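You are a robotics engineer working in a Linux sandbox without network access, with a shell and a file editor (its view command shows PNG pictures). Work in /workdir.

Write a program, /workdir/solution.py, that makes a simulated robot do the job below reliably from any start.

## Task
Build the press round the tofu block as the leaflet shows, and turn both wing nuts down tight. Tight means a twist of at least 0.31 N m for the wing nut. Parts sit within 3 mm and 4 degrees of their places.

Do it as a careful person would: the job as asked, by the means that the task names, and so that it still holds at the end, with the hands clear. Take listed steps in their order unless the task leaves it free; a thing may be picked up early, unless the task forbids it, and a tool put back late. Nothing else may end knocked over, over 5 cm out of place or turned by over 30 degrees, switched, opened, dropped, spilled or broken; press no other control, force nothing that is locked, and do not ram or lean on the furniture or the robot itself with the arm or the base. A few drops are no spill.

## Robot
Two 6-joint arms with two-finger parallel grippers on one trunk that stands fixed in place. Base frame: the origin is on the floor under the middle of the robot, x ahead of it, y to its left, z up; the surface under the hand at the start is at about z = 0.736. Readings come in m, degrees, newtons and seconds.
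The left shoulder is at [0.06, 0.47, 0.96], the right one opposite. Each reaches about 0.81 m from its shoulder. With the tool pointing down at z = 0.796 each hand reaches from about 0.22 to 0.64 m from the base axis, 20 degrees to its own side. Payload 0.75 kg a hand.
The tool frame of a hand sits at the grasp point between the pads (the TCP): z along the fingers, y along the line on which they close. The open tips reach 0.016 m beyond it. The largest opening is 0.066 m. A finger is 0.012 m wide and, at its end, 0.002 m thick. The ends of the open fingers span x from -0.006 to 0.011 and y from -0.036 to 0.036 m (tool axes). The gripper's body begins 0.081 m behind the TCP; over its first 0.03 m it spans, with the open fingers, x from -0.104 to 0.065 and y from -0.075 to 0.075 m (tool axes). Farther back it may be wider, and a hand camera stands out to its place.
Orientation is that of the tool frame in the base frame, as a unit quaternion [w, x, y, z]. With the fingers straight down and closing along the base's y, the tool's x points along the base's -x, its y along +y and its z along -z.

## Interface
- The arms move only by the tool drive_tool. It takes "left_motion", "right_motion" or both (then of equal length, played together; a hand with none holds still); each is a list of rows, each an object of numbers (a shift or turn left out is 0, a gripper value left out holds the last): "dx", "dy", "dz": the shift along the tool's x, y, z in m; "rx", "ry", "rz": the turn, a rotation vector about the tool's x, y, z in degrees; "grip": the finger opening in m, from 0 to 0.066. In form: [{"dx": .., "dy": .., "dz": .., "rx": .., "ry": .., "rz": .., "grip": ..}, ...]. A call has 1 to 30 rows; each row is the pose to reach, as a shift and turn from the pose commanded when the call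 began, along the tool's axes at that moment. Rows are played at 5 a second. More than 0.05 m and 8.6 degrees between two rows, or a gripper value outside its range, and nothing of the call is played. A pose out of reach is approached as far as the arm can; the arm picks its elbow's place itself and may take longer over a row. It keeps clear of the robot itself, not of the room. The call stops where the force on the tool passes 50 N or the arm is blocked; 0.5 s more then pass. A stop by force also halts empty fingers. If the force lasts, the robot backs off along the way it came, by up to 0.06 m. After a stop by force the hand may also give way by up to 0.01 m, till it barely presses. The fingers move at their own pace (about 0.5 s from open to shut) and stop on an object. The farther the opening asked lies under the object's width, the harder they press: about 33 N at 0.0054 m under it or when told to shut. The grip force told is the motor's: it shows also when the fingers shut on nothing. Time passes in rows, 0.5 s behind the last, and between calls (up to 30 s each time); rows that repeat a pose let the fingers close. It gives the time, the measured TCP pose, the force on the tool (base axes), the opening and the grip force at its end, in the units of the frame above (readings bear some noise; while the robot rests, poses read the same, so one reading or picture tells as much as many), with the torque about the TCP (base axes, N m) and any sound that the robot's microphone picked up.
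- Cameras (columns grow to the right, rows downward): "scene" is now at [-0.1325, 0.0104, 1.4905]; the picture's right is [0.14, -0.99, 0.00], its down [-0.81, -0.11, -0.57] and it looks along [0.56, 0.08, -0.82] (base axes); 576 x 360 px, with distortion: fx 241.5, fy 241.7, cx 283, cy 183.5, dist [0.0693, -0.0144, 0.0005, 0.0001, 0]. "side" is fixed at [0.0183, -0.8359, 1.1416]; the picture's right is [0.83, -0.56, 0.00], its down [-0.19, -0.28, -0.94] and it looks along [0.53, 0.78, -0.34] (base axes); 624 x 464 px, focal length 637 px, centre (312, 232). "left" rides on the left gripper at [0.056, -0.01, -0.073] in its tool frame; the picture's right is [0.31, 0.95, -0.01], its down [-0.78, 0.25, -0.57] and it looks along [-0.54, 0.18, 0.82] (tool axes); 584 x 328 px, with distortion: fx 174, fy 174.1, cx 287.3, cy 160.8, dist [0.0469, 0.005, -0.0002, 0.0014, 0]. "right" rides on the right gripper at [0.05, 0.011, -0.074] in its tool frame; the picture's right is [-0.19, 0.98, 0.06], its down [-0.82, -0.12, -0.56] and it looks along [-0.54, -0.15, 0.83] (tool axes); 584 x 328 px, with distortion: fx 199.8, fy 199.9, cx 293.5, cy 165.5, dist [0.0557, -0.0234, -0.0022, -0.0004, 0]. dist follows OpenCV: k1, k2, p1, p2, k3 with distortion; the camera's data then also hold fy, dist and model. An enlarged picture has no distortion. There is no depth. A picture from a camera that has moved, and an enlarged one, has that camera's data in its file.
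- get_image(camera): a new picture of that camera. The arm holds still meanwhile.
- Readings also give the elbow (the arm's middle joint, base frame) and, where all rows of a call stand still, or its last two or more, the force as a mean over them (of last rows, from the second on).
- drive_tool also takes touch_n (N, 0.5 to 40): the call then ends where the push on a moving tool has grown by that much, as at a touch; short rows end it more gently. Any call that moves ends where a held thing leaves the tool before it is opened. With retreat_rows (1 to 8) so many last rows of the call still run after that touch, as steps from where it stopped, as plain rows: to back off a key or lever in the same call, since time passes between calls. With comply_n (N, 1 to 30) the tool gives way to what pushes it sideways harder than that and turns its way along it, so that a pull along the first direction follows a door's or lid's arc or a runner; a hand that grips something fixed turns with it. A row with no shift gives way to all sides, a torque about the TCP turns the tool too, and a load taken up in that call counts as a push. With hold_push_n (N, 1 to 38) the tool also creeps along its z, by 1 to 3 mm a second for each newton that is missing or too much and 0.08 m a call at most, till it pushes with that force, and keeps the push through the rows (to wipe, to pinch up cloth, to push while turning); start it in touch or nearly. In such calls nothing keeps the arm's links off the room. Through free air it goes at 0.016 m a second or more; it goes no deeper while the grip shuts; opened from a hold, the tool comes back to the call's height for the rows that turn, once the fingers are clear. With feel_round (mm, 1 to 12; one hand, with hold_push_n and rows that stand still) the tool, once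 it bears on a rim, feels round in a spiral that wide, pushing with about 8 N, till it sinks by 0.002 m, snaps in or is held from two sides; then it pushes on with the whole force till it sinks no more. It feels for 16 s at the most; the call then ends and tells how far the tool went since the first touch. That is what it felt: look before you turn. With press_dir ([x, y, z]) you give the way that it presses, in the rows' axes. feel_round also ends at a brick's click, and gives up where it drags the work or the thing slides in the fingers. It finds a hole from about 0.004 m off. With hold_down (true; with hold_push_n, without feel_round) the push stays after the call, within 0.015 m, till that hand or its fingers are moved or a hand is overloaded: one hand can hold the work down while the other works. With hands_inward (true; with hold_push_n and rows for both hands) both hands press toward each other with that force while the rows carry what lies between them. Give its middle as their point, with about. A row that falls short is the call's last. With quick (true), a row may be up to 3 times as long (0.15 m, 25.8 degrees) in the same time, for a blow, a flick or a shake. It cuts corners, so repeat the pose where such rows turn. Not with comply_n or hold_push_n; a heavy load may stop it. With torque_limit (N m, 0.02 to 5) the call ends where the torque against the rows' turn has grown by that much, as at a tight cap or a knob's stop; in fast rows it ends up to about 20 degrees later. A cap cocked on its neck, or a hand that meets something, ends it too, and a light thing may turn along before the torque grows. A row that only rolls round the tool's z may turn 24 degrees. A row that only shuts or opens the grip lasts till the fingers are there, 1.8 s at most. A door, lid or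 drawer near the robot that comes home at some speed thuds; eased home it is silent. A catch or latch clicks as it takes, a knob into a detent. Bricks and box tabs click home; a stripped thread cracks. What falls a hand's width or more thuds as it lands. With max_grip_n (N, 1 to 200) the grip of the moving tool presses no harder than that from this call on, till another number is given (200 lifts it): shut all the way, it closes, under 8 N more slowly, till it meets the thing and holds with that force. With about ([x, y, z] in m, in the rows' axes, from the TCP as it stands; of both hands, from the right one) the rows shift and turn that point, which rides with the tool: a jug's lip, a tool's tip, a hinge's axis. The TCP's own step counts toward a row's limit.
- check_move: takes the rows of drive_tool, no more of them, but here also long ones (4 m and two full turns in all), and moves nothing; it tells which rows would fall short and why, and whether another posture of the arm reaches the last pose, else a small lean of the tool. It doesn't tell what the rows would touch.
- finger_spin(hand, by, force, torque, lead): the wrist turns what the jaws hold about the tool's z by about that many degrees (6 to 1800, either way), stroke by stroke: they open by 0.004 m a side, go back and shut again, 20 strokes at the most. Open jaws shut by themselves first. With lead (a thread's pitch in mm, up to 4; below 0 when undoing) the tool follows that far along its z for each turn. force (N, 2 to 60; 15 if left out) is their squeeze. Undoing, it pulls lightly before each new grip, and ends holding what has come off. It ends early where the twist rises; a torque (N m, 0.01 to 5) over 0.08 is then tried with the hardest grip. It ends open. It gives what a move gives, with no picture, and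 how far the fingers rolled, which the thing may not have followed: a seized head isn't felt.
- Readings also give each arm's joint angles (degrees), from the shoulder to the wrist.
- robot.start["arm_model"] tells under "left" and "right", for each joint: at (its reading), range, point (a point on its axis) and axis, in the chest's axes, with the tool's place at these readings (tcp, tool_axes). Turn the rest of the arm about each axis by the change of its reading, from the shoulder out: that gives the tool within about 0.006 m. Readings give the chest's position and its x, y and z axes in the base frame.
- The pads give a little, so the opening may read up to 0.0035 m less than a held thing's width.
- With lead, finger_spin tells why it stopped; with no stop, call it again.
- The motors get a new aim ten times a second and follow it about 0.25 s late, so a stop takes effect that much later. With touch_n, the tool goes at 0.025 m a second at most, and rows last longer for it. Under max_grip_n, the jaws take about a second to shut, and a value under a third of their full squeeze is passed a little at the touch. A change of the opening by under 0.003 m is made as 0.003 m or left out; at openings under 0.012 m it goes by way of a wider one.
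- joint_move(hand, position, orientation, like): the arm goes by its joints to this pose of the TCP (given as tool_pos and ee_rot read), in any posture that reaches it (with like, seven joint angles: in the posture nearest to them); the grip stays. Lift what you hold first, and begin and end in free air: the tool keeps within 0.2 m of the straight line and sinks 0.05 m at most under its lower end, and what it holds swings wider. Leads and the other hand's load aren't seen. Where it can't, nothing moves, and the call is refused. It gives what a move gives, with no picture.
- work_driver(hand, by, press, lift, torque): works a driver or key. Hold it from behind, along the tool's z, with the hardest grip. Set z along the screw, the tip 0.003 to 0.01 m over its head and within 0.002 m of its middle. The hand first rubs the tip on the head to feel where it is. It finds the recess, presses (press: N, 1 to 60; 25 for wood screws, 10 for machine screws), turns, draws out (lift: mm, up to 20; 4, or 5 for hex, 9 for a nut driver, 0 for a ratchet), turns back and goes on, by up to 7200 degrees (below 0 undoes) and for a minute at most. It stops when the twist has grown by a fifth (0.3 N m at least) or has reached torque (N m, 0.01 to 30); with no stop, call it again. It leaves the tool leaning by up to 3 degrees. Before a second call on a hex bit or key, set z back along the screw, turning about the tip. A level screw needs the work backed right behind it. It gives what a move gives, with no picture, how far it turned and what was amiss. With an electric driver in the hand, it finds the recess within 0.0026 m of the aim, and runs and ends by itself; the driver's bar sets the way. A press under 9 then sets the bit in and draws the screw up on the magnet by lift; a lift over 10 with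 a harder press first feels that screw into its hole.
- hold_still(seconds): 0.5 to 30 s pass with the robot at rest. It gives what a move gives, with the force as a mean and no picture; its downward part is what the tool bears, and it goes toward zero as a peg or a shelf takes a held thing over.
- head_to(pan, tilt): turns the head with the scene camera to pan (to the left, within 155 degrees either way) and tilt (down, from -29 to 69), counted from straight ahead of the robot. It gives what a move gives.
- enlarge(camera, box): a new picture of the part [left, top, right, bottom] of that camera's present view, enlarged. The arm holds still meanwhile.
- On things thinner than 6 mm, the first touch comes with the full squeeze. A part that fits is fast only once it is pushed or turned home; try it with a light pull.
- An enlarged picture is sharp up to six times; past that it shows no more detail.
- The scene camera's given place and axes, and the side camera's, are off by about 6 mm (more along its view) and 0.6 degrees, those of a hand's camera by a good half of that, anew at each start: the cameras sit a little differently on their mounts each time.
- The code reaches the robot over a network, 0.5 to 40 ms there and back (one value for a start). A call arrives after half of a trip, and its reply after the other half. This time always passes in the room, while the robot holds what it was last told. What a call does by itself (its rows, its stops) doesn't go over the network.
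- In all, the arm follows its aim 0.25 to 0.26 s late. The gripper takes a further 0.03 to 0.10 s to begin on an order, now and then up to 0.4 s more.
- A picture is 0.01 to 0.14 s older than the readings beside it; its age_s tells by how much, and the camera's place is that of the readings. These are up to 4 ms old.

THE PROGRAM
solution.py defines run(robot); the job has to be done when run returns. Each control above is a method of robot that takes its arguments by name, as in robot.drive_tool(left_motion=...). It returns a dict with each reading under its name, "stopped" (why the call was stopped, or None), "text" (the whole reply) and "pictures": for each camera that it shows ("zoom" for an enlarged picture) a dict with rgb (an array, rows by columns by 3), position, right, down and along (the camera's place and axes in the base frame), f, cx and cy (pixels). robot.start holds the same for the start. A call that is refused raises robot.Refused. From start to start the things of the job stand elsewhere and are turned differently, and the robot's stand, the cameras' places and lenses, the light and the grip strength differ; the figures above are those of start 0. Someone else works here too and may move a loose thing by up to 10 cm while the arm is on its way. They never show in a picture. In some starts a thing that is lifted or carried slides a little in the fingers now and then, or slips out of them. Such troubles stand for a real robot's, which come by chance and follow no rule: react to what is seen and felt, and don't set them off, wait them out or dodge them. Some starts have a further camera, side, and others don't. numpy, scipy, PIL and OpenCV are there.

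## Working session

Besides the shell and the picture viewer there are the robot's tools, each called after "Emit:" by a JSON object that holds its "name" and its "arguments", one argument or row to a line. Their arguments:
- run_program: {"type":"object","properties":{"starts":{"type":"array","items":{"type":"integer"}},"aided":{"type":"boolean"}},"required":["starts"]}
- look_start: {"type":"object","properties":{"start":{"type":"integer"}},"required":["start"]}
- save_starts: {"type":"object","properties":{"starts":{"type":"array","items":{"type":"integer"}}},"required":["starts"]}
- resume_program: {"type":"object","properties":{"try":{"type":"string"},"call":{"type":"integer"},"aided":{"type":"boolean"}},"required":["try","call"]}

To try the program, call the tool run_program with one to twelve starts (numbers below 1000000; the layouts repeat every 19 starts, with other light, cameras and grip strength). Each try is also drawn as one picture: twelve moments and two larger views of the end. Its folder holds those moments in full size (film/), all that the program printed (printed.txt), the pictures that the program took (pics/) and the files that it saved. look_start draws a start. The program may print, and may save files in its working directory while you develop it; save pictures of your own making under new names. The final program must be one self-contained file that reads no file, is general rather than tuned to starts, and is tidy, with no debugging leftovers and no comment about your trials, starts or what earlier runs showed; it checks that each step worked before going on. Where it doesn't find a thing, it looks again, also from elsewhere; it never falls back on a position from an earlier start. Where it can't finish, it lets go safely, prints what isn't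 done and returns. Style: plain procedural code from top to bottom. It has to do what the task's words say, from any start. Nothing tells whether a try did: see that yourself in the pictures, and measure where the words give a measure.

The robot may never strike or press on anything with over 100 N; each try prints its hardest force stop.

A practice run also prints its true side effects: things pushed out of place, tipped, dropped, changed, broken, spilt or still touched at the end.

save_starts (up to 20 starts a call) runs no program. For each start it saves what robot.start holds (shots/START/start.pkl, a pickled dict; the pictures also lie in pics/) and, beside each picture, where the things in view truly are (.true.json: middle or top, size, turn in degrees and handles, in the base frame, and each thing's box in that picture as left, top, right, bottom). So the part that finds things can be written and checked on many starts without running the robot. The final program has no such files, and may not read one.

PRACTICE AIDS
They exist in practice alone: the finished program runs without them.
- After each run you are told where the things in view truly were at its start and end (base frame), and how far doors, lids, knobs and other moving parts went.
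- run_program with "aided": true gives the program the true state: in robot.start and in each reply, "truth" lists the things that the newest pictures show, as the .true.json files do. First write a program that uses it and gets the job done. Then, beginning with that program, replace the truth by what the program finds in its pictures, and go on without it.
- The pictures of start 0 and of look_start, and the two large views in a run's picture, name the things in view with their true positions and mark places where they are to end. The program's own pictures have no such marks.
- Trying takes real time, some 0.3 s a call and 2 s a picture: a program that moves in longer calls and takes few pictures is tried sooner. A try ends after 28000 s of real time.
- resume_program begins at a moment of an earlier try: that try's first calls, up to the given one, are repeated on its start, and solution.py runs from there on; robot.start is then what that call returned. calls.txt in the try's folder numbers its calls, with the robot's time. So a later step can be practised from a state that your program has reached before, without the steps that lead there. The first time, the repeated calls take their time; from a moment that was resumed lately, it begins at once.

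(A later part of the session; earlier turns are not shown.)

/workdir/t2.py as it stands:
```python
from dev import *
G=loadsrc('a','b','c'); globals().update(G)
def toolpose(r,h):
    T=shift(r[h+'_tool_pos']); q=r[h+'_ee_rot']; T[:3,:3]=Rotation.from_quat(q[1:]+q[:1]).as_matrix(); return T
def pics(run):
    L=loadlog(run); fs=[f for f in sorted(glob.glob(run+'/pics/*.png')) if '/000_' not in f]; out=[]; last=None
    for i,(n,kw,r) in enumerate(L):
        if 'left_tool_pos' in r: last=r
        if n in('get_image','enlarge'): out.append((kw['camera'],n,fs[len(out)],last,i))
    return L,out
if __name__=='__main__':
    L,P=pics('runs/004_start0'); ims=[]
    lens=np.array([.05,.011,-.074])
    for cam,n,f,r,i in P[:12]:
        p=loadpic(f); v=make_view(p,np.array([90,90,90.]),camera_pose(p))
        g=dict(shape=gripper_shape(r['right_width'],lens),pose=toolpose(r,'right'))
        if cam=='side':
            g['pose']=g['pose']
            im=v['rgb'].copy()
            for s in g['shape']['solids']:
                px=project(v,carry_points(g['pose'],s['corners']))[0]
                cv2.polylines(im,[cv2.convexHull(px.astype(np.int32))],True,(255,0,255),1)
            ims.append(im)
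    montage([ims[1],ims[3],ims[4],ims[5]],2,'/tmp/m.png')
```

```bash
cd /workdir && cat src/h_*.py src/k_*.py
```

```text
# ---------------------------------------------------------------- choosing grips and ways

# Ways to pinch a part, in mm: turns of the closing line, width, places along and across that line, heights of the
# fingertips, top of the faces.
PINCHES = {"tofu": [([0], 50, 0, (0, 10, 20, 32, 44), (12, 18, 24), 38)],
           "dish": [([90], 3, 71, (0, 12, 24), (6, 7.5), 12), ([0], 3, 39, (0, 28, 56), (6, 7.5), 12)],
           "narrow side": [([0], 12, 0, (0, 20, 40, 52), (7, 11), 20), ([90], 11.25, 79.4, (0,), (12.5, 14), 20)],
           "wide end": [([0], 12, 0, (0, 10, 20, 47), (26, 32), 40)],
           "wide side": [([0], 12, 0, (0, 20, 40, 52), (25, 30, 32), 40)],
           "narrow end": [([0], 12, 0, (0, 10, 20, 47), (7, 11), 20)],
           "plate": [([0], 24, 0, (0, 14, 27), (17, 22, 25), 33)],
           "bar": [([0], 28, 0, (0, 20, 45, 80, 108), (5, 9, 12), 18)],
           "collar": [(range(0, 180, 15), 21, 0, (0,), (4, 6), 10)],
           "nut": [([-20, 0, 20], 16, 0, (0,), (4, 6), 10), ([90], WING_SPAN, 0, (0,), (9,), 20),
                   ([0], WING, 0, (15, 17), (11,), 19)]}
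TILTS, LEANS = (0, 12, 24, 34, 42, 48), (0, 7, 15, 22, 29, 36, 42)
SAFE_OFFSET = {"tofu": 12, "plate": 25}
FINGERTIP = np.r_[2.7, 0, TIP] * MM


def both_signs(values):
    return sorted({sign * value for value in values for sign in (-1, 1)})


def combinations(*choices):
    return np.array(list(itertools.product(*choices)), float).T


def pinch_poses(tips, spin, tilt, lean, flip):
    """Tool poses with the fingertips at these points, tilted about the closing line and leaning across it."""
    poses = np.tile(np.eye(4), (len(spin), 1, 1))
    poses[:, :3, :3] = (Rotation.from_euler("ZYX", np.c_[spin, 180 + tilt, lean] * DEG)
                        * Rotation.from_rotvec(np.outer(flip * DEG, Z))).as_matrix()
    poses[:, :3, 3] = tips
    return poses @ shift(-FINGERTIP)


def grips_on(part):
    """Poses of the tool in the part's frame with their widths and costs. A board pinched askew settles square."""
    kind, size = part["kind"], part["shape"]["size"]
    families, safe = [], SAFE_OFFSET.get(kind, 45)
    for spins, width, aside, places, heights, top in PINCHES[kind]:
        side, place, tilt, lean, spin, height, flip = combinations(
            *(both_signs(values) for values in ((aside,), places, TILTS, LEANS if len(places) > 1 else (0,))),
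            spins, heights, (0, 180))
        tips = Rotation.from_rotvec(np.outer(spin * DEG, Z)).apply(np.c_[place, side, height]) * size
        depth = top - height - width / 2 * abs(np.tan(lean * DEG)) * np.cos(tilt * DEG) + 5 * abs(np.sin(tilt * DEG))
        cost = (0.6 * (tilt / 45) ** 2 + (lean / 10) ** 2 + np.minimum((place / safe) ** 2, 1.5)
                + 0.05 * (height - heights[0]) + 6 * ramp(depth, 6, 1) ** 2)
        balanced = (abs(place) < 1.2 * safe) & (kind != "dish") & ((lean == 0) | (kind != "tofu"))
        coaxial = shift(X * FINGERTIP * (width == WING_SPAN))
        families.append(subset(dict(
            pose=pinch_poses(tips, spin, tilt, lean, flip) @ coaxial,
            settled=pinch_poses(tips, spin, tilt, lean * (width not in (BOARD, WING)), flip) @ coaxial,
            placing=(tilt == 0) & (width == WING_SPAN) if kind == "nut" else balanced & (abs(lean) < 10),
            balanced=balanced, width=width * size + 0 * cost, depth=depth * size, cost=cost), depth > 1))
    grips = {name: np.concatenate([family[name] for family in families]) for name in families[0]}
    for failed in part.get("failed grips", ()):
        grips["cost"] += 0.6 * (abs(grips["pose"] - failed).max((1, 2)) < 0.05)
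    return grips


def subset(grips, which):
    return {name: values[which] for name, values in grips.items()}


def obstacles(cell, *but):
    """What a hand has to keep clear of. Guards keep it well off the tofu's top and out from under the bar."""
    guards = [dict(shape=cell["shapes"][part["kind"] + " guard"], pose=part["pose"])
              for part in cell["built"] if part["kind"] in ("tofu", "bar") and not among(part, but)]
    return [body for body in cell["parts"] + cell["fixtures"] if not among(body, but)] + guards


def reach_costs(arm, poses):
    joints = joints_for(arm, poses)
    costs = (ramp(joints[..., 2], 55 * DEG, 26 * DEG) ** 2 + ramp(joints[..., 4], 35 * DEG, 14 * DEG) ** 2
             + ramp(abs(joints[..., 5]), 150 * DEG, 168 * DEG) + 0.5 * ramp(joints[..., 1], 66 * DEG, 69 * DEG))
    return np.where(within_limits(joints), costs, np.inf)


def room_costs(arm, poses, openings, bodies, wanted):
    """What it costs that the hand has less than the wanted room; room under the fingertips counts threefold."""
    rooms = np.zeros(len(poses))
    for opening in np.unique(openings):
        own = poses[openings == opening]
        shape = gripper_shape(min(opening, OPEN), arm["mount"][:3, 3])
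        room = gaps(shape, own, bodies, wanted)
        tight = (room > 0) & (room < wanted)
        room[tight] = np.minimum(3 * room[tight], gaps(shape, shift(Z * 4 * MM) @ own[tight], bodies, wanted))
        rooms[openings == opening] = np.minimum(room, 3 * (lowest(shape, own) - TABLE))
    return np.where(rooms > 0, 4 * ramp(rooms, wanted, 0) ** 2, np.inf)


def hand_costs(arm, poses, openings, bodies, wanted, hover=HOVER):
    """How hard it is for the arm to come down to these poses with the wanted room round its hand; inf if it can't."""
    costs = np.maximum(reach_costs(arm, poses), reach_costs(arm, shift(Z * hover) @ poses))
    reached = np.isfinite(costs)
    costs[reached] += room_costs(arm, poses[reached], np.broadcast_to(openings, costs.shape)[reached], bodies, wanted)
    return costs


def openings_for(widths):
    return np.clip(widths + np.c_[[26, 16, 8]] * MM, 0.013, OPEN)


def pick_options(cell, arm, part, grips):
    """The grips by which the arm can take the part, each with its opening, the best first."""
    bodies = obstacles(cell, part) if part["kind"] == "dish" else obstacles(cell)
    openings = openings_for(grips["width"])
    costs = np.array([hand_costs(arm, part["pose"] @ grips["pose"], opening, bodies, 7 * MM) for opening in openings])
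    grips = dict(grips, cost=grips["cost"] + costs.min(0), opening=np.choose(costs.argmin(0), openings))
    return subset(grips, np.argsort(grips["cost"])[:np.isfinite(grips["cost"]).sum()])


def place_costs(cell, arm, part, aims, tools, widths):
    """For each aim (a pose for the part, and how far above it must hover) and grip, how hard it is to get there."""
    return np.array([hand_costs(arm, aim["pose"] @ tools, widths + 4 * MM, obstacles(cell, part), 5 * MM, aim["hover"])
                     for aim in aims])


def placing_grips(cell, arm, part, aims, grips):
    """The grips by which the arm can put the part in, the best first. It may swing a little between the fingers."""
    grips = subset(grips, grips["placing"])
    tools, firsts, same = np.unique(grips["settled"], axis=0, return_index=True, return_inverse=True)
    costs = [place_costs(cell, arm, part, aims, tools @ turn(Y * swing * DEG, FINGERTIP), grips["width"][firsts]).min(0)
             for swing in (0, -3, 3)]
    grips["cost"] = grips["cost"] + (costs[0] + np.isinf(costs[1:]).sum(0))[same.ravel()]
    return subset(grips, np.argsort(grips["cost"])[:np.isfinite(grips["cost"]).sum()])


def free_motions(cell, group, keep_clear=()):
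    """Motions over the table that would leave these parts at a free spot."""
    origin = group[0]["pose"][:3, 3]
    places = np.mgrid[0.28:0.66:0.025, -0.55:0.56:0.025, 0:1].reshape(3, -1).T + Z * origin[2]
    turns = [turn(Z * yaw * DEG, origin) for yaw in range(-90, 91, 15)]
    places = places[np.linalg.norm(places - origin, axis=1) < (0.75 if group[0]["kind"] == "nut" else 0.3)]
    motions = np.array([shift(place - origin) @ yaw for place in places for yaw in turns])
    for part in group:
        spots = motions @ part["pose"]
        far = (spots[:, 0, :3] @ part["shape"]["corners"].T).max(1) + spots[:, 0, 3]
        motions = motions[(far < 0.68) & (gaps(part["shape"], spots, obstacles(cell, *group) + list(keep_clear)) > 0.02)]
    return motions


def slide_track(origin, motions):
    """The motions on the way to these, for a slide in which the origin goes straight."""
    start = shift(origin)
    return np.array([[twist(whole * share, origin) for share in np.linspace(0, 1, 9)[1:]]
                     for whole in (difference(start, motion @ start) for motion in motions)]).reshape(-1, 8, 4, 4)


def staging_plan(cell, group, motions, onward):
    """The best way to give the parts one of these motions by the last of them; onward is what each motion costs."""
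    best, part = dict(cost=np.inf), group[-1]
    origin, others = group[0]["pose"][:3, 3], obstacles(cell, *group)
    shifts = (motions @ np.r_[origin, 1])[:, :3] - origin
    costs = onward + 3 * np.linalg.norm(shifts, axis=1) + 0.5 * (1 - motions[:, 0, 0])
    good = np.argsort(costs)[:600]
    tracks, costs = slide_track(origin, motions[good]) @ part["pose"], costs[good]
    room = gaps(part["shape"], tracks.reshape(-1, 4, 4), others).reshape(-1, 8)
    slides = room.min(1, initial=1) > min(8 * MM, gaps(part["shape"], [part["pose"]], others)[0])
    for arm in cell["arms"] if len(good) else []:
        options = pick_options(cell, arm, part, grips_on(part))
        for grip in (subset(options, number) for number in range(min(len(options["cost"]), 80))):
            tools = tracks @ [between(grip["pose"], grip["settled"], share) for share in np.linspace(0, 1, 9)[1:]]
            totals = grip["cost"] + costs + np.where(slides, 0, 0.7 if grip["balanced"] else np.inf)
            few = np.argsort(totals + reach_costs(arm, tools[:, -1]))[:8]
            if totals[few].min() < best["cost"]:
                on_way = hand_costs(arm, tools[few].reshape(-1, 4, 4), grip["opening"], others, 7 * MM).reshape(-1, 8)
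                sliding_too = slides[few] & (on_way.max(1) < on_way[:, -1] + 1 + grip["cost"])
                totals = grip["cost"] + costs[few] + np.where(
                    sliding_too, on_way.max(1), on_way[:, -1] + (0.7 if grip["balanced"] else np.inf))
                if totals.min() < best["cost"]:
                    best = dict(cost=totals.min(), arm=arm, part=part, grip=grip, group=group,
                                slide=sliding_too[totals.argmin()], tools=tools[few[totals.argmin()]],
                                spot=tracks[few[totals.argmin()], -1])
    return best


def with_dish(cell, part):
    """The part, and its dish if it lies on one."""
    return [part] + [dish for dish in parts_of(cell, "dish")
                     if part["kind"] == "tofu" and length((dish["pose"] - part["pose"])[:3, 3]) < 0.035]


def retake_costs(arm, part, grips, motions, others):
    """For each motion of the part, how hard it would be afterwards to take it by the best of these grips."""
    result = np.full(len(motions), np.inf)
    for number in range(min(len(grips["cost"]), 12)):
        tool, openings = part["pose"] @ grips["pose"][number], openings_for(grips["width"][number])[:, 0]
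        cost = grips["cost"][number] + room_costs(arm, np.array([tool] * 3), openings, [part], 7 * MM).min()
        open_yet = result > cost + reach_costs(arm, motions @ tool) + 0.3
        result[open_yet] = np.minimum(result[open_yet],
                                      cost + hand_costs(arm, motions[open_yet] @ tool, openings[0], others, 0.015))
    return result


def plan_transfer(cell, part, aims):
    """How to take the part: straight to one of its aims, or first to a spot where it can be gripped better."""
    group, grips = with_dish(cell, part), grips_on(part)
    placings = [(arm, placing_grips(cell, arm, part, aims, grips)) for arm in cell["arms"]]
    plans = [dict(cost=np.inf)]
    for arm, placing in placings:
        options = pick_options(cell, arm, part, placing)
        plans += [dict(cost=cost, arm=arm, part=part, grip=subset(options, 0)) for cost in options["cost"][:1]]
    detour = 2 if part["kind"] == "tofu" else 1.2
    if cheapest(plans)["cost"] > detour:
        motions = free_motions(cell, group)
        onward = [retake_costs(arm, part, placing, motions, obstacles(cell, *group)) for arm, placing in placings]
        plans.append(staging_plan(cell, group, motions, detour + np.min(onward, 0)))
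        if cheapest(plans)["cost"] > 8:
            above = motions @ shift(part["pose"][:3, 3] + Z * HOVER) @ turn(Y * np.pi)
            onward = np.min([reach_costs(arm, above) for arm in cell["arms"]], 0)
            onward[np.linalg.norm((above - part["pose"])[:, :2, 3], axis=1) < 0.05] = np.inf
            plans += [staging_plan(cell, group, motions, 8 + onward), drag_plan(cell, part)]
    return cheapest(plans)


def touch_poses(arm, spot, beyond=0):
    """Tool poses, reaching out from the shoulder, in which the shut fingers lie on that spot and so many mm beyond."""
    bearing = np.arctan2(*(spot - arm["shoulder"])[1::-1]) / DEG
    spin, tilt, flip = combinations(bearing + np.r_[-25, 0, 25], (10, 18, 25, 32, 39, 45, 52, 58), (0, 180))
    poses = pinch_poses(spot, spin, -tilt, 0 * tilt, flip) @ shift(Z * beyond * MM)
    poses[:, :3, 3] += poses[:, :3, 0] * np.where(poses[:, 2:3, 0] > 0, 5 + 0.37 * beyond, -5 - 0.2 * beyond) * MM
    return poses


def drag_plan(cell, part):
    """How to draw a part nearer without tipping it, with the shut fingers laid over a far edge of its top."""
    plans, others, shape = [], obstacles(cell, part), part["shape"]
    normals = unit(shape["face1"] + shape["face2"]) @ part["pose"][:3, :3].T
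    edges = carry_points(part["pose"], shape["core"]) + shape["radius"][:, None] * normals
    feet = edges[edges[:, 2] < edges[:, 2].min() + MM]
    for arm in cell["arms"]:
        inward = unit((arm["shoulder"] - centre_of(part)) * [1, 1, 0])
        steadiness = ((feet @ inward).max() - edges @ inward) / (edges[:, 2] - feet[0, 2] + 2 * MM)
        merits = normals @ (Z - inward) * (shape["trust"] == 1) * ramp(steadiness, 0.3, 1.1)
        spots = edges[merits >= 0.93 * merits.max()]
        for spot, aside in itertools.product(spots[len(spots) // 28::len(spots) // 14 + 1], (-30, 0, 30)):
            tools = touch_poses(arm, spot, 9)
            motion = shift(carry_points(turn(Z * aside * DEG), 0.06 * inward))
            costs = (hand_costs(arm, shift(Z * 6 * MM) @ tools, 0.0, others + [part], 4 * MM, 0.01)
                     + hand_costs(arm, motion @ tools, 0.0, others, 7 * MM, 0.015)) / 2
            costs += 9 + 3 * tools[:, 2, 2] + 0.3 * tools[:, 2, 0] + abs(aside) / 40
            costs += 4 * ramp(gaps(shape, [motion @ part["pose"]], others), 0.015, 0)
            plans.append(dict(cost=costs.min(), arm=arm, part=part, tool=tools[costs.argmin()], drag=motion))
    return cheapest(plans)


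def cheapest(plans):
    return min(plans, key=lambda plan: plan["cost"], default=dict(cost=np.inf))


def raised(arm, joints, level):
    """The joints with the tool lifted to that height over the table, drawn in where the reach needs it."""
    pose = shift(Z * max(0, TABLE + level - true_pose(arm, joints)[2, 3])) @ arm_frames(arm, joints)[-1]
    wrist = carry_points(pose, -HAND * Z) - arm["shoulder"]
    excess = max(0, length(wrist[:2]) - np.sqrt(0.601 ** 2 - wrist[2] ** 2))
    return np.clip(solve_joints(arm, shift(-unit(wrist * [1, 1, 0]) * excess) @ pose), LOWEST, HIGHEST)


def clear_path(cell, arm, goal):
    """The lowest way to these joints on which the hand and its load keep clear of everything."""
    hand = gripper_shape(max(arm["opening"], arm["grip"]), arm["mount"][:3, 3])
    loads = [(hand, np.eye(4))] + ([(arm["held"]["shape"], arm["hold"])] if arm["held"] else [])
    bodies = obstacles(cell, arm["held"])
    for level in np.arange(0.03, 0.31, 0.03):
        path = [raised(arm, arm["joints"], level), raised(arm, goal, level), goal]
        poses = np.array([true_pose(arm, joints) for joints in np.linspace(path[0], path[1], 30)])
        if all(min(gaps(shape, poses @ hold, bodies).min(), lowest(shape, poses @ hold).min() - TABLE) > 0.014
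               for shape, hold in loads):
            break
    return path


def travel(cell, arm, goal):
    follow(cell, [(arm, clear_path(cell, arm, goal))], 0.02 if arm["held"] else 0.03)
    forget_error(arm, LOCAL)


def parked_joints(arm):
    return solve_joints(arm, shift((0.26, 0.62 * np.sign(arm["shoulder"][1]), TABLE + 0.28)) @ turn(Y * np.pi))


def park(cell, *but):
    """Takes the arms out of the head's view and out of each other's way."""
    for arm in cell["arms"]:
        if not among(arm, but) and length(arm["joints"] - parked_joints(arm)) > 10 * DEG:
            travel(cell, arm, parked_joints(arm))


# ---------------------------------------------------------------- building the press

# In the leaflet's order: a part's places on the base (x, y, z in mm, and its turn), how far above them it starts to
# engage, and the boards that it has to line up with.
STEPS = {"tofu": ([(0, 0, BED, 0)], 0, ()),
         "narrow side": ([(0, y, DECK, 0) for y in (-SIDE_Y, SIDE_Y)], 0, ()),
         "wide end": ([(x, 0, DECK, 90) for x in (-END_X, END_X)], 20, ("narrow side",)),
         "wide side": ([(0, y, DECK + 20, 0) for y in (-SIDE_Y, SIDE_Y)], 20, ("wide end",)),
         "narrow end": ([(x, 0, DECK + 40, 90) for x in (-END_X, END_X)], 20, ("wide side",)),
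         "plate": ([(0, 0, BED + TOFU, 0)], 18, ("wide side", "narrow end")),
         "bar": ([(0, 0, BED + TOFU + PLATE, 0)], 40, ()),
         "collar": ([(x, 0, BED + TOFU + PLATE + BAR, 0) for x in (-ROD_X, ROD_X)], 22, ()),
         "nut": ([(x, 0, BED + TOFU + PLATE + BAR + COLLAR, 0) for x in (-ROD_X, ROD_X)], 12, ())}
TOLERANCES = {"tofu": 1.8 * MM, "narrow side": 1.3 * MM, "wide end": 2 * MM}


def free_places(cell, kind):
    return [place for place in STEPS[kind][0] if all(part["place"] != place for part in cell["built"])]


def place_pose(cell, place):
    return cell["base"]["pose"] @ level_pose(np.array(place[:3]) * cell["size"], place[3] * DEG)


def seat_pose(cell, kind, place):
    """Where a part is lowered. This follows the boards that are there; the first boards land clear of the bed."""
    seat = shift(outward(cell, place) * 2 * MM * (kind == "narrow side")) @ place_pose(cell, place)
    posts = carry_points(cell["base"]["pose"], np.array(box_corners((-END_X, -SIDE_Y, 0), (END_X, SIDE_Y, 0))[::2])
                         * cell["size"]) * [1, 1, 0] + Z * seat[2, 3]
    rates, moves = [], []
    for board in (part for part in cell["built"] if part["kind"] in STEPS[kind][2]):
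        own = place_pose(cell, board["place"])
        motion = twist(offset_from(board["pose"], own), own[:3, 3])
        for post in posts:
            on_board, on_seat = (abs(carry_points(inverse(pose), post)[1]) < 5 * MM for pose in (own, seat))
            if on_board and (on_seat or kind == "plate"):
                rates.append(np.c_[X, Y, np.cross(Z, post - seat[:3, 3])][:2])
                moves.append((carry_points(motion, post) - post)[:2])
    if rates:
        x, y, yaw = np.linalg.lstsq(np.concatenate(rates), np.concatenate(moves))[0]
        seat = twist(np.r_[x, y, 0, 0, 0, yaw], seat[:3, 3]) @ seat
    return seat


def aims_for(cell, kind):
    """The ways in which a part may be put into a free place, each with a cost."""
    turns = [turn(Z * yaw * DEG) for yaw in range(0, 360, {"collar": 90, "nut": 30}.get(kind, 180))]
    return [dict(place=place, turn=yaw, pose=place_pose(cell, place) @ yaw, hover=approach(cell, kind, place)[0, 2])
            for place in free_places(cell, kind) for yaw in turns]


def outward(cell, place):
    return cell["base"]["pose"][:3, :3] @ unit(np.r_[place[:2], 0])


def approach(cell, kind, place):
    """The shifts from a seat at which a part stops on its way in. The lowest boards come down wide of the tofu."""
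    entry = STEPS[kind][1]
    stops = [(52, 9), (entry + 10, 4)] if place[2] == DECK else [(entry + 18, 0), (entry + 9, 0)]
    return np.array(stops + [(entry + 3, 0)]) @ [Z, outward(cell, place)] * cell["size"]


def lower_into(cell, arm, pose, height):
    """Lowers the load to that height over the pose. Where it catches, it is rubbed round, lifted and tried again.

    A wide end is not rubbed, as that would roll the loose boards under it over.
    """
    goal, ends = pose @ inverse(arm["hold"]), load_ends(arm)
    aim = goal
    for offset in np.r_[np.zeros((3, 3)), ring_ways(4)[[0, 2, 1, 3]] * 1.2 * MM, [0 * Z]]:
        caught = sink(cell, arm, aim, ends, height + 0.5 * MM)
        if caught < height + 2.5 * MM:
            return True
        steer(cell, arm, goal, ends, 0, 1.2 * MM * (arm["held"]["kind"] != "wide end"))
        print('      rub', difference(goal, hand_pose(arm)) / U6)
        if height_over(arm, goal, ends) > caught - 1.5 * MM:
            aim = shift(offset) @ goal
            line_up(cell, arm, shift(Z * (caught + 2.5 * MM)) @ aim, ends, 0.8 * MM, False)
    return False


def best_aim(cell, arm, width):
    part = arm["held"]
    aims = aims_for(cell, part["kind"])
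    costs = place_costs(cell, arm, part, aims, inverse(arm["hold"])[None], width)[:, 0]
    if not np.isfinite(costs.min()):
        raise Failed(f"the {part['kind']} sits badly in the fingers")
    if part["kind"] == "nut":
        costs += [0.5 * joints_for(arm, aim["pose"] @ inverse(arm["hold"]))[5] for aim in aims]
    print('   aim', aims[costs.argmin()]['place'], costs.min())
    return aims[costs.argmin()]


def bring_over(cell, arm, aim, stops):
    """Takes the load to one stop over its seat after the other, by sight."""
    for stop in stops:
        check_load(cell, arm)
        seat = seat_pose(cell, arm["held"]["kind"], aim["place"]) @ aim["turn"]
        line_up(cell, arm, shift(stop) @ seat @ inverse(arm["hold"]), load_ends(arm),
                0.7 * MM + 0.15 * length(stop - stops[-1]))
    return seat


def settle(cell, arm, place):
    """Slides the load, which rests on its seat, exactly into its place and lets go. Checks that it sits there."""
    part = arm["held"]
    kind = part["kind"]
    if kind in TOLERANCES and see_load(cell, arm):
        goal = turned_like(place_pose(cell, place), part["pose"]) @ inverse(arm["hold"])
        if abs(level_misses(arm, goal, load_ends(arm))).max() > 3.5 * MM:
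            step_to(cell, arm, goal, load_ends(arm), False)
        centre(cell, arm, goal, load_ends(arm), 0.45 * TOLERANCES[kind], 1)
    let_go(cell, arm, 0.055)
    if not look(cell, arm, part, np.r_[[1.5 * MM] * 3, 2 * DEG, DEG, DEG], part["pose"][:3, :3]):
        raise Failed(f"the {kind} is not in its place")
    seat = place_pose(cell, place)
    offset = offset_from(part["pose"], seat)
    print('   PLACED', kind, offset / U6)
    if carry_points(part["pose"], part_ends(part))[:, 2].max() > seat[2, 3] + 3 * MM or length(offset[:3]) > 0.015:
        raise Failed(f"the {kind} does not sit down in its place")
    part.update(place=place, pose=twist(offset * [1, 1, 0, 0, 0, 1], seat[:3, 3]) @ seat)


def seat_part(cell, arm, aim, seat):
    """Lowers the load into the seat, draws it to the true place once it has engaged, and sets it down there."""
    if STEPS[arm["held"]["kind"]][2]:
        if not lower_into(cell, arm, seat, 5.5 * MM):
            return False
        seat = place_pose(cell, aim["place"]) @ aim["turn"]
        centre(cell, arm, seat @ inverse(arm["hold"]), load_ends(arm), 1.2 * MM, 0.5)
    if not lower_into(cell, arm, seat, 0):
        return False
    settle(cell, arm, aim["place"])
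    return True


def put_in(cell, arm, grip):
    part = arm["held"]
    aim = best_aim(cell, arm, grip["width"])
    stops = approach(cell, part["kind"], aim["place"])
    travel(cell, arm, joints_for(arm, shift(stops[0]) @ aim["pose"] @ inverse(arm["hold"])))
    for _ in range(3 if part["kind"] == "nut" else 2):
        seat = bring_over(cell, arm, aim, stops[1:])
        if start_nut(cell, arm, aim) if part["kind"] == "nut" else seat_part(cell, arm, aim, seat):
            cell["built"].append(part)
            return
    raise Failed(f"the {part['kind']} does not go into its place")


def astray(cell, part):
    """How far the farther end of a built part is from its place."""
    seat, ends = turned_like(place_pose(cell, part["place"]), part["pose"]), part_ends(part)
    return np.linalg.norm(carry_points(part["pose"], ends) - carry_points(seat, ends), axis=1).max()


def unbuild(cell, part):
    """Counts the part and all that rests on it as not built. Tells whether that can be, which a nut on top forbids."""
    later = list(STEPS)[list(STEPS).index(part["kind"]) + 1:]
    on_top = [other for other in cell["built"] if other["kind"] in later
              and (part["kind"] != "collar" or other["place"][0] == part["place"][0])]
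    free = all(other["kind"] != "nut" for other in on_top)
    cell["built"] = [other for other in cell["built"] if not (free and among(other, on_top + [part]))]
    return free


def inspect(cell):
    """Measures the press part by part, with the arms away. A part that has left its place is looked for."""
    park(cell)
    base, press = cell["base"], press_parts(cell)
    views = [scene_view(cell, carry_points(base["pose"], 1.1 * base["shape"]["corners"]))]
    if not refit(cell, views, press, 2 * MM, 1.5 * DEG):
        raise Failed("the press is not where it was")
    fit(views, press, [sliding(part, 0.7 * MM, 0.6 * DEG) for part in press], loose_parts(cell))
    for part in [part for part in cell["built"][::-1] if part["match"] < 0.8 and part["seen"] > 40]:
        faint = part["match"] < 0.5 and part["kind"] != "nut"
        print('  DOUBT', part['kind'], part['match'], part['seen'])
        if not refit(cell, views, [part], 2 * MM, 1.5 * DEG) and faint and unbuild(cell, part):
            cell["parts"] = [other for other in cell["parts"] if other is not part]
            raise Failed(f"the {part['kind']} has left its place")


def best_grip(cell, part, which):
    """The best plan for taking the part where it is by a grip with that property."""
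    grips, plans = grips_on(part), []
    for arm in cell["arms"]:
        options = pick_options(cell, arm, part, subset(grips, grips[which]))
        plans += [dict(cost=cost, arm=arm, grip=subset(options, 0)) for cost in options["cost"][:1]]
    return cheapest(plans)


def straighten(cell):
    """Measures the press, and sets right the lowest parts for as long as nothing holds them in their places."""
    for lap in range(4):
        inspect(cell)
        print('  INSPECT', *['%s %.2f %s' % (p['kind'][::7], p['match'], (offset_from(p['pose'], place_pose(cell, p['place'])) / U6)[[0, 1, 5]]) for p in cell['built']])
        movable = cell["built"][:3] if len(cell["built"]) < 5 else cell["built"][:1] * (len(cell["built"]) == 5)
        strays = [part for part in movable if astray(cell, part) > TOLERANCES[part["kind"]] * (1 + 0.2 * lap)]
        plan = best_grip(cell, strays[0], "placing") if strays else dict(cost=np.inf)
        if not np.isfinite(plan["cost"]):
            return
        print('ADJUST', strays[0]['kind'], '%.1f' % plan['cost'], plan['arm']['side'], gd(plan['grip']))
        take_hold(cell, plan["arm"], strays[0], plan["grip"], grip_force(strays[0]))
        settle(cell, plan["arm"], strays[0]["place"])


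def clear_press(cell):
    """Takes off whatever lies on the press without being in a place, from the top down."""
    for part in sorted(loose_parts(cell), key=lambda part: -centre_of(part)[2]):
        if centre_of(part)[2] > TABLE + DECK * MM and gaps(part["shape"], [part["pose"]], press_parts(cell))[0] < 0.025:
            plan = best_grip(cell, part, "balanced")
            if not np.isfinite(plan["cost"]):
                raise Failed(f"the {part['kind']} can't be taken off the press")
            print('CLEAR', part['kind'], '%.1f' % plan['cost'], plan['arm']['side'], gd(plan['grip']))
            pick_up(cell, plan["arm"], part, plan["grip"])
            put_away(cell, plan["arm"], part["pose"])


def build_in(cell, kind):
    clear_press(cell)
    straighten(cell)
    for _ in range(5):
        aims = aims_for(cell, kind)
        plan = cheapest(plan_transfer(cell, part, aims) for part in parts_of(cell, kind) if not among(part, cell["built"]))
        if not np.isfinite(plan["cost"]):
            raise Failed(f"no hand can take the {kind} where it is")
        print('PLAN', plan['part']['kind'], '%.1f' % plan['cost'], plan['arm']['side'], gd(plan['grip']) if 'grip' in plan else 'DRAG', (plan['slide'], difference(plan['part']['pose'], plan['spot']) / U6) if 'spot' in plan else '')
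        if "drag" in plan:
            drag(cell, plan)
        elif "spot" in plan:
            stage(cell, plan)
        else:
            pick_up(cell, plan["arm"], plan["part"], plan["grip"])
            put_in(cell, plan["arm"], plan["grip"])
            return
    raise Failed(f"the {kind} could not be brought within reach")
```

```bash
cd /workdir && cat src/l_*.py src/n_*.py
```

```text
# ---------------------------------------------------------------- the wing nuts
# Both nuts are run down together by their wing tips, for under a slanting bar the tofu and the plate creep aside.
# That grip slips before a nut is tight, so in the end the fingers' edges push the wings round.

TIGHT, WRIST_FRICTION = 0.31, 0.1
WANTED_TWIST = 1.5 * TIGHT + WRIST_FRICTION
PITCH, NEARLY_DOWN = 1.25 * MM, 0.9 * MM


def built_nuts(cell):
    return [part for part in cell["built"] if part["kind"] == "nut"]


def nut_height(cell, nut):
    return (nut["pose"] - place_pose(cell, nut["place"]))[2, 3]


def heading_of(joints):
    return joints[5] - joints[0]


def wing_grip(nut):
    return nut["pose"] @ level_pose(Z * (TIP + 5) * MM, 90 * DEG) @ turn(Y * np.pi)


def wing_heading(nut, near=-12 * DEG):
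    """The heading, near the given one, at which the hand closes on the wing tips."""
    return near + wrap(heading_of(joints_for(nut["arm"], wing_grip(nut))) - near, np.pi)


def round_nut(nut, heading):
    return wing_grip(nut) @ turn(Z * (heading - heading_of(joints_for(nut["arm"], wing_grip(nut)))))


def note_turn(nut, angle):
    nut["pose"] = nut["pose"] @ level_pose(-Z * PITCH * angle / (2 * np.pi), -angle)


def roll(cell, nuts, heading, pace=16 * DEG, **options):
    """Rolls the nuts' hands to that heading; a nut that is held turns along. Tells whether they got there."""
    arms = [nut["arm"] for nut in nuts]
    before = [arm["joints"][5] for arm in arms]
    turns = [(heading - heading_of(arm["command"])) * np.eye(6)[5] for arm in arms]
    shares = np.linspace(0, 1, int(np.abs(turns).max() / pace) + 2)[1:, None]
    try:
        play(cell, [(arm, arm["command"] + shares * whole) for arm, whole in zip(arms, turns)], **options)
        arrived = True
    except Failed:
        arrived = False
    for nut, arm, first in zip(nuts, arms, before):
        note_turn(nut, (arm["joints"][5] - first) * (arm["grip"] == 0))
    return arrived


def start_nut(cell, arm, aim):
    """Sets the nut on the tip of its rod and turns it nearly once round. Tells whether it then resists a light pull."""
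    nut, middle = arm["held"], [arm["hold"][:3, 3]]
    nut.update(place=aim["place"], arm=arm, seated=False, resisted=0)
    headings = heading_of(arm["command"]) + np.linspace(0, HIGHEST[5] - arm["command"][5], 5)
    for heading in [*headings[1:], None]:
        seat = level_pose(place_pose(cell, nut["place"])[:3, 3], yaw_of(hand_pose(arm) @ arm["hold"]))
        goal = seat @ inverse(arm["hold"])
        if heading is not None:
            print('   start', sink(cell, arm, goal, middle, 5 * MM) / MM)
            steer(cell, arm, goal, middle, 0)
            roll(cell, [nut], heading, 8 * DEG)
    height = height_over(arm, goal, middle)
    step_to(cell, arm, shift(Z * (height + 6 * MM)) @ goal, middle, False)
    see_load(cell, arm, 2)
    print('   PULL %.1f %.1f seen %.1f' % (height / MM, height_over(arm, goal, middle) / MM, nut_height(cell, nut) / MM), cell['robot'].last[arm['side'] + '_contact_force'])
    if nut_height(cell, nut) > 10.3 * cell["size"]:
        step_to(cell, arm, shift(Z * 0.02) @ goal, middle)
        roll(cell, [nut], headings[0])
        return False
    step_to(cell, arm, shift(Z * (height + MM)) @ goal, middle, False)
    set_grip(cell, arm, OPEN)
    arm["held"] = None
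    look_at_nut(cell, nut)
    rise(cell, arm)
    return True


def look_at_nut(cell, nut, trust=1.0):
    """Sees how the nut is turned, and corrects its height by that share of what shows."""
    axis, height = place_pose(cell, nut["place"])[:2, 3], nut["pose"][2, 3]
    for yaw in yaw_of(nut["pose"]) + np.r_[0, 45, -45, 90] * DEG:
        nut["pose"] = level_pose(np.r_[axis, height], yaw)
        if look(cell, nut["arm"], nut, [0.3 * MM, 0.3 * MM, 1.5 * MM, 0, 0, 6 * DEG]) and nut["match"] > 0.72:
            print('   NUT h %.2f' % (nut_height(cell, nut) / MM), nut['arm']['side'], 'base', cell["base"]["pose"][:2, 3] / MM, '%.1f' % (yaw_of(cell["base"]["pose"]) / DEG))
            nut["pose"] = shift(Z * (1 - trust) * (height - nut["pose"][2, 3])) @ nut["pose"]
            return
    raise Failed("a nut is not seen on its rod")


def centre_on(cell, nut):
    arm = nut["arm"]
    goal, tips = round_nut(nut, heading_of(arm["joints"])), [Z * 0.01]
    if abs(height_over(arm, goal, tips)) > MM or abs(level_misses(arm, goal, tips)).max() > 2 * MM:
        line_up(cell, arm, goal, tips, 0.7 * MM, False)
    else:
        centre(cell, arm, goal, tips, 0.7 * MM, 0.5)


def reach_nut(cell, nut):
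    arm = nut["arm"]
    arm["grip"] = OPEN
    travel(cell, arm, joints_for(arm, shift(Z * HOVER) @ round_nut(nut, 0)))
    look_at_nut(cell, nut)
    line_up(cell, arm, shift(Z * 4 * MM) @ round_nut(nut, 0), [FINGERTIP], 2 * MM)
    centre_on(cell, nut)


def hold_press(cell, nut):
    """Holds the press still by the hub of this nut, with the hand's bracket turned away from the other hand."""
    away = -45 * DEG * np.sign(nut["arm"]["shoulder"][1])
    roll(cell, [nut], np.clip(wing_heading(nut, away + 90 * DEG) - 90 * DEG, away - 60 * DEG, away + 60 * DEG))
    centre_on(cell, nut)
    set_grip(cell, nut["arm"], 13.5 * cell["size"])


def open_hands(cell):
    for arm in cell["arms"]:
        arm["grip"] = OPEN
    play(cell, [(arm, [arm["command"]] * 3) for arm in cell["arms"]])


def turn_nuts(cell, nuts):
    """Turns the free nuts by up to half a turn, slowly where they may seat. One that is lower waits for the other."""
    free = [nut for nut in nuts if not nut["seated"]]
    highest = max(nut_height(cell, nut) for nut in free)
    turning = sorted((nut for nut in free if nut_height(cell, nut) > highest - 0.3 * PITCH), key=wing_heading)
    print('  STROKE t%.0f' % cell['robot'].last['time'], *['%.2f%s' % (nut_height(cell, n) / MM, '*' * among(n, turning)) for n in nuts])
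    for nut in nuts:
        if not among(nut, turning):
            hold_press(cell, nut)
    roll(cell, turning, wing_heading(turning[0]))
    for nut in turning:
        centre_on(cell, nut)
    pace, limit = (5 * DEG, 0.16) if highest < NEARLY_DOWN + 0.15 * PITCH else (16 * DEG, 0.3)
    for nut, heading in zip(turning, [wing_heading(nut) for nut in turning[1:]] + [90 * DEG]):
        set_grip(cell, nut["arm"], 0)
        if abs(nut["arm"]["opening"] - WING_SPAN * cell["size"]) > 5 * MM:
            raise Failed("the fingers missed a nut's wings")
        if not roll(cell, turning, max(heading, heading_of(nut["arm"]["command"])), pace, torque_limit=limit):
            for stopped in turning:
                stopped["seated"] = True
            break
    open_hands(cell)


def push_wings(cell, nut, last):
    """Rolls on in small steps, beyond that heading only while the nut resists. Tells whether the twist was reached."""
    arm = nut["arm"]
    log = []
    for _ in range(90):
        resists = -arm["twist"] > 1.5 * WRIST_FRICTION
        if -arm["twist"] > WANTED_TWIST or heading_of(arm["command"]) > last and not resists:
            break
        roll(cell, [nut], heading_of(arm["command"]) + (0.5 if resists else 1) * DEG)
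        log.append('%.1f:%.2f' % ((heading_of(arm["joints"]) - last) / DEG + 12, -arm["twist"]))
    print('   WIND', arm['side'], 't%.0f' % cell['robot'].last['time'], *log)
    return -arm["twist"] > WANTED_TWIST


def push_tight(cell, nut, other):
    """Pushes the wings of a seated nut round, and counts how often in a row it has resisted the wanted twist."""
    arm, base = nut["arm"], cell["base"]
    before = inverse(base["pose"]) @ nut["pose"]
    hold_press(cell, other)
    touch = wing_heading(nut, 20 * DEG - arm["joints"][0]) - 40 * DEG
    roll(cell, [nut], touch - 7 * DEG)
    centre_on(cell, nut)
    set_grip(cell, arm, 24 * cell["size"])
    nut["seated"] = push_wings(cell, nut, touch + 12 * DEG)
    note_turn(nut, heading_of(arm["joints"]) - touch)
    roll(cell, [nut], heading_of(arm["command"]) - 5 * DEG)
    open_hands(cell)
    roll(cell, [nut], 0)
    look(cell, arm, base, [3 * MM, 3 * MM, 0, 0, 0, 2 * DEG])
    look_at_nut(cell, nut, 0.4)
    if abs(wrap(yaw_of(inverse(base["pose"] @ before) @ nut["pose"]), np.pi)) > 7 * DEG:
        nut["resisted"], other["resisted"] = 0, min(other["resisted"], 1)
    nut["resisted"] += nut["seated"]
    print('   PUSHED', arm['side'], '%.0f' % (yaw_of(inverse(base["pose"] @ before) @ nut["pose"]) / -DEG), nut['resisted'])


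def tighten_nuts(cell, nuts):
    """Runs the nuts down and tightens them in turn, till each has resisted twice without moving on."""
    inspect(cell)
    for nut in nuts:
        reach_nut(cell, nut)
    for _ in range(40):
        nut, other = sorted(nuts, key=lambda nut: (nut["resisted"], not nut["seated"]))
        if nut["resisted"] > 1:
            for nut in nuts:
                rise(cell, nut["arm"])
            return
        if nut["seated"]:
            push_tight(cell, nut, other)
        else:
            turn_nuts(cell, nuts)
        for nut in nuts:
            look_at_nut(cell, nut, 0.4)
    raise Failed("the nuts don't get tight")


# ---------------------------------------------------------------- the whole job

def dish_offset(cell):
    """How far the dish was slid and turned, as a share of what is allowed."""
    dish = parts_of(cell, "dish")[0]
    offset = offset_from(dish["pose"], dish.get("home", dish["pose"]))
    return max(length(offset[:2]) / 0.05, abs(offset[5]) / (30 * DEG))


def return_dish(cell):
    cell["dish moves"] += 1
    review(cell)
    dish = parts_of(cell, "dish")[0]
    home = turned_like(dish["home"], dish["pose"])
    x, y, yaw = combinations(*[(-1, -0.5, 0, 0.5, 1)] * 3)
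    spots = np.array([twist(offset, home[:3, 3]) @ home for offset in np.c_[x, y, 0 * x, np.outer(yaw, Z) * 12] * 0.02])
    costs = np.where(gaps(dish["shape"], spots, obstacles(cell, dish)) > 4 * MM, x ** 2 + y ** 2 + yaw ** 2, np.inf)
    plan = staging_plan(cell, [dish], spots @ inverse(dish["pose"]), costs)
    if not np.isfinite(plan["cost"]):
        raise Failed("the dish can't be put back")
    print('DISH', plan['cost'], gd(plan['grip']), difference(plan['spot'], home) / U6)
    stage(cell, plan)


def next_step(cell):
    """The first thing that is not done yet, as a function with its arguments; None when all is done."""
    nuts = built_nuts(cell)
    if not cell["pulled"]:
        return [pull_base]
    for kind in STEPS:
        if free_places(cell, kind):
            return [build_in, kind]
    if dish_offset(cell) > 0.72 and cell["dish moves"] < 3:
        return [return_dish]
    return [tighten_nuts, nuts] if any(nut["resisted"] < 2 for nut in nuts) else None


def free_hand(cell, arm):
    """Stands the load somewhere safe if there still is one, and opens the fingers."""
    part = arm["held"]
    if part and not among(part, cell["built"]) and part["kind"] != "dish":
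        set_grip(cell, arm, 0, grip_force(part))
        if arm["opening"] < 2 * MM:
            cell["parts"], arm["held"] = [other for other in cell["parts"] if other is not part], None
        else:
            move_straight(cell, arm, shift(Z * 0.02) @ hand_pose(arm), 5 * MM)
            see_load(cell, arm, 3)
            put_away(cell, arm, part["pose"])
    if any(length(centre_of(nut) - hand_pose(arm)[:3, 3]) < 0.025 for nut in built_nuts(cell)):
        set_grip(cell, arm, OPEN)
        rise(cell, arm)
    elif arm["held"] or arm["grip"] == 0:
        let_go(cell, arm)


def recover(cell):
    for part, pose in cell.pop("last grips", ()):
        part.setdefault("failed grips", []).append(pose)
    for arm in cell["arms"]:
        free_hand(cell, arm)
    review(cell)
    inspect(cell)


def work(cell):
    """Does step after step. Where one fails, it frees the hands, looks at everything anew and goes on from there."""
    failures = 0
    for _ in range(70):
        try:
            if failures:
                recover(cell)
            step = next_step(cell)
            if step is None:
                return
            step[0](cell, *step[1:])
            failures = 0
            save(cell)
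        except (Failed, cell["robot"].Refused) as trouble:
            print(f"Trouble: {trouble}.")
            failures += 1
            if failures > 5:
                return
```

View /tmp/m.png

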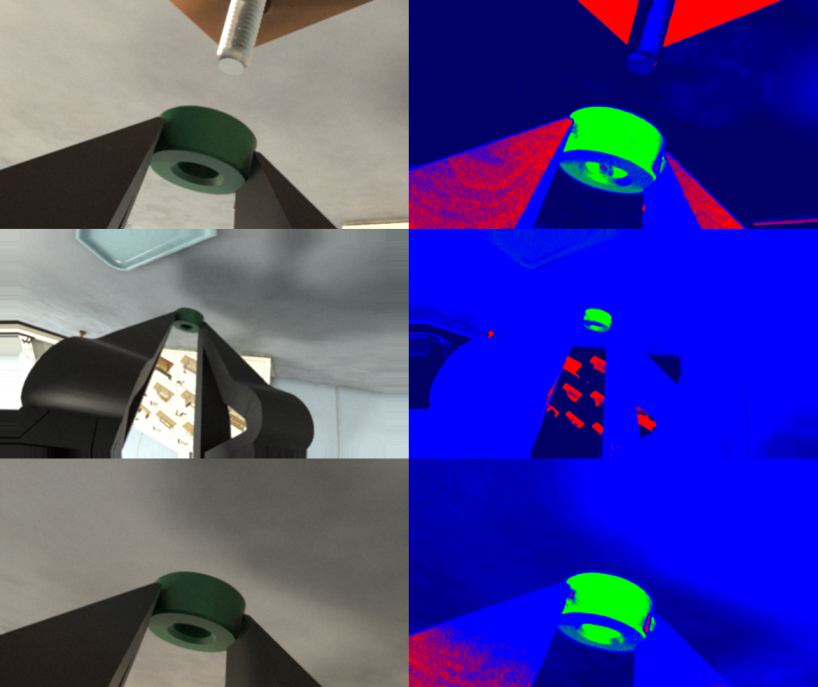

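```bash
cd /workdir && cat /tmp/a.py; cat dev.py | head -60; cat o.sh; ls runs | tail -30; cat t13.py | head -40; cat sim.py | head -80
```

```text
from t13 import *
import json
run='runs/028_start46'; c=loadcell(run,32); g=c['arms'][0]['grey']; print('grey',g)
L=loadlog(run); fs=sorted(glob.glob(run+'/pics/*_left.png')+glob.glob(run+'/pics/*_zoom.png'),key=lambda f:int(f.split('/')[-1].split('_')[0]))[1:]
ns=[(r['n'],kw.get('camera'),name) for name,kw,r in L if name=='enlarge' or (name=='get_image' and kw['camera']=='left')]
print(len(fs),len(ns)); ims=[]
for f,(n,cam,name) in zip(fs,ns):
    if cam=='left' and n in (520,764,765,769,770,800,801):
        p=loadpic(f); v=make_view(p,g,np.eye(4)); m=np.median(p['rgb'][:60].reshape(-1,3),0); print(n,name,f[-14:],m,(m/g).round(2).tolist())
        ims.append(np.hstack([v['rgb'],(v['paints'][...,[1,3,0]]*255).astype(np.uint8)]))
cv2.imwrite('/tmp/m.png',cv2.resize(np.vstack(ims[3:]),None,fx=.7,fy=.7,interpolation=cv2.INTER_AREA)[...,::-1])
import pickle, numpy as np, json, glob, os
from PIL import Image
def loadlog(run):
    out=[]
    with open(f'{run}/log.pkl','rb') as f:
        while True:
            try: out.append(pickle.load(f))
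            except EOFError: break
    return out
def loadpic(path):
    p=json.load(open(path.replace('.png','.json')))
    p={k:(np.array(v) if isinstance(v,list) else v) for k,v in p.items()}
    p['rgb']=np.array(Image.open(path).convert('RGB')); return p
import cv2
def loadsrc(*names):
    G={}
    exec(compile(''.join(open(f).read() for f in sorted(glob.glob('/workdir/src/*.py')) if not names or os.path.basename(f)[0] in names),'SRC','exec'),G)
    return G
NAME={'press base':'base','tofu block':'tofu','narrow side board':'narrow side','wide side board':'wide side','narrow end board':'narrow end','wide end board':'wide end','pressing plate':'plate','cross bar':'bar','press collar':'collar','wing nut':'nut'}
def overlay(G,view,bodies,others=(),up=2,crop=None):
    im=cv2.resize(view['rgb'],None,fx=up,fy=up,interpolation=cv2.INTER_CUBIC)
    s=G['visible_samples'](view,list(bodies),list(others)+view.get('hiding',[]),4)
    for p,c in zip(s['pixel'],s['crease']):
        q=((p+0.5)*up-0.5).round().astype(int)
        im[max(q[1],0):q[1]+1+(up>1),max(q[0],0):q[0]+1+(up>1)]=(0,255,255) if c else (255,0,255)
    return im
def montage(ims,cols,path):
    h=max(i.shape[0] for i in ims); w=max(i.shape[1] for i in ims)
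    M=np.zeros((h*((len(ims)+cols-1)//cols),w*cols,3),np.uint8)
    for k,i in enumerate(ims): M[(k//cols)*h:(k//cols)*h+i.shape[0],(k%cols)*w:(k%cols)*w+i.shape[1]]=i
    Image.fromarray(M).save(path)
# o.sh run_start [from-pattern-call] : condensed out.txt
sed -e 's/views [0-9. ]*hand \[[^]]*\]//' -e 's/  */ /g' -e 's/\[ /[/g' -e 's/\. / /g' -e 's/np.True_/slide/;s/np.False_/carry/;s/array//' runs/$1/out.txt | cut -c1-${W:-170}
025_start27
026_start19
026_start20
026_start21
026_start22
026_start23
026_start24
026_start25
026_start26
026_start27
027_start19
027_start20
027_start21
027_start22
027_start23
027_start24
027_start25
027_start27
028_start19
028_start20
028_start21
028_start22
028_start24
028_start27
028_start38
028_start39
028_start40
028_start43
028_start45
028_start46
from sim import *
import glob
def loadcell(run,n):
    c=pickle.load(open('%s/cell%03d.pkl'%(run,n),'rb')); c['shapes']=part_shapes(c['size'])
    for p,s in zip(c['parts'],c['sizes']): p['shape']=finished(dish_shape(),s) if p['kind']=='dish' else c['shapes'][p['kind']]
    return c
def dishvar(L,W,H,size):
    shape = new_shape()
    add_solid(shape, box_corners((-L+3, -W+3, 0), (L-3, W-3, DISH_FLOOR)), BLUE)
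    for out, along, far, half in ((X, Y, L, W-10), (-X, Y, L, W-10), (Y, X, W, L-10), (-Y, X, W, L-10)):
        a, b = out * far + along * half, out * far - along * half
        add_line(shape, a + H * Z, b + H * Z, out, Z, 1.0, BLUE)
        add_line(shape, a - 2 * out, b - 2 * out, out, -Z, 1.0, BLUE, 0.5)
        add_line(shape, a + H * Z - 3 * out, b + H * Z - 3 * out, -out, Z, 0.5, BLUE, 0.5)
        add_solid(shape, box_corners(b - 3 * out - 5 * along, a + 5 * along + H * Z), BLUE)
    return finished(shape,size)
if __name__=='__main__':
  ims=[]
  for run in ['runs/009_start21','runs/009_start24','runs/009_start4','runs/009_start8','runs/007_start1','runs/007_start3']:
    L,P=pics(run); T=[r['truth'] for n,k,r in L if n=='enlarge'][0]
    SC=np.mean([t['size'][0]/n for t in T for k,n in(('press base',.244),('wide side board',.170),('wide end board',.106),('pressing plate',.119)) if t['name']==k]); z=T[0]['foot_top_z'][0]
    ps=[loadpic(f) for cam,n,f,r,i in P if n=='enlarge']; grey=table_grey(ps[0],z)
    sv=[make_view(p,grey,camera_pose(p)) for p in ps[1:]]
    sh=part_shapes(SC*MM); tofu=search(sv[1:2],sh['tofu'],[shift(Z*(z+.004))],WORK_AREA,[])[0]; fit(sv[1:2],[tofu],[freedom([tofu],tofu['pose'][:3,3],[.003,.003,.003,0,0,.02])])
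    res=[]
    for l in [74]:
        for w in [41]:
            d=dict(shape=dishvar(l,w,8,MM),pose=shift(-Z*.004)@tofu['pose']); fit(sv[1:2],[d],[sliding(d,8*MM,DEG)],[tofu]); res.append((d['match'],l,w,d))
    res.sort(key=lambda r:-r[0]); print(run,round(SC,3),T[1]['size'],[(round(r[0],2),r[1],r[2]) for r in res[:4]],(carry_points(inverse(res[0][3]['pose']),tofu['pose'][:3,3])/MM).round())
    im=overlay(globals(),sv[1],[res[0][3]],[tofu],4); c=(project(sv[1],tofu['pose'][:3,3])[0]*4).astype(int); ims.append(im[c[1]-170:c[1]+130,c[0]-290:c[0]+290])
  montage(ims,2,'/tmp/m.png')
from t2 import *
import time,sys
globals().update(loadsrc())
np.set_printoptions(suppress=True, linewidth=200, precision=2)
def fake(s):
    st=pickle.load(open(f'shots/{s}/start.pkl','rb')); T=json.load(open(f'shots/{s}/pics/000_scene.true.json'))['things']
    for c in('left','right','side'):
        f=f'shots/{s}/pics/000_{c}.true.json'
        if os.path.exists(f): T+=[t for t in json.load(open(f))['things'] if t['centre'] not in [u['centre'] for u in T]]
    SC=np.mean([t['size'][0]/n for t in T for k,n in(('press base',.244),('wide side board',.170),('wide end board',.106),('pressing plate',.119)) if t['name']==k]); z=T[0]['foot_top_z'][0]
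    cell=dict(arms=[new_arm(st,h) for h in SIDES],built=[],parts=[dict(kind=NAME[t['name']],pose=level_pose([t['centre'][0],t['centre'][1],TABLE+(0.004 if 'tofu' in t['name'] else 0)],t['yaw']*DEG)) for t in T])
    for a in cell['arms']: a['error'][2]=TABLE-z
    resize(cell,SC*MM); cell['base']=cell['parts'][0]
    cell['front']=np.array([.225,0,TABLE]); cell['fixtures']=[dict(shape=box_shape((-200,-700,0),c),pose=shift(Z*TABLE)) for c in ((230,700,15),(181,700,140))]
    t=cell['parts'][1]['pose']; t=t@turn(Z*np.pi*(t[1,0]<0))
    cell['parts'].append(dict(kind='dish',shape=finished(dish_shape(),1.02*MM),pose=t@shift(np.r_[{2:(-6,-2),4:(0,12),5:(3,12),8:(-10,0),1:(4,4),3:(1,1),0:(-10,-3)}.get(s,(8,-8)),-4]*MM)))
    return cell
def gd(g):
    P=g['pose']; z=P[:3,2]; return 'at %s tilt %.0f lean %.0f w%.0f o%.0f'%((carry_points(P,[.0027,0,.016])/MM).round(),np.arctan2(z[0],-z[2])/DEG,np.arcsin(z[1])/DEG,g['width']/MM,g['opening']/MM)
U6=np.r_[[MM]*3,[DEG]*3]
```

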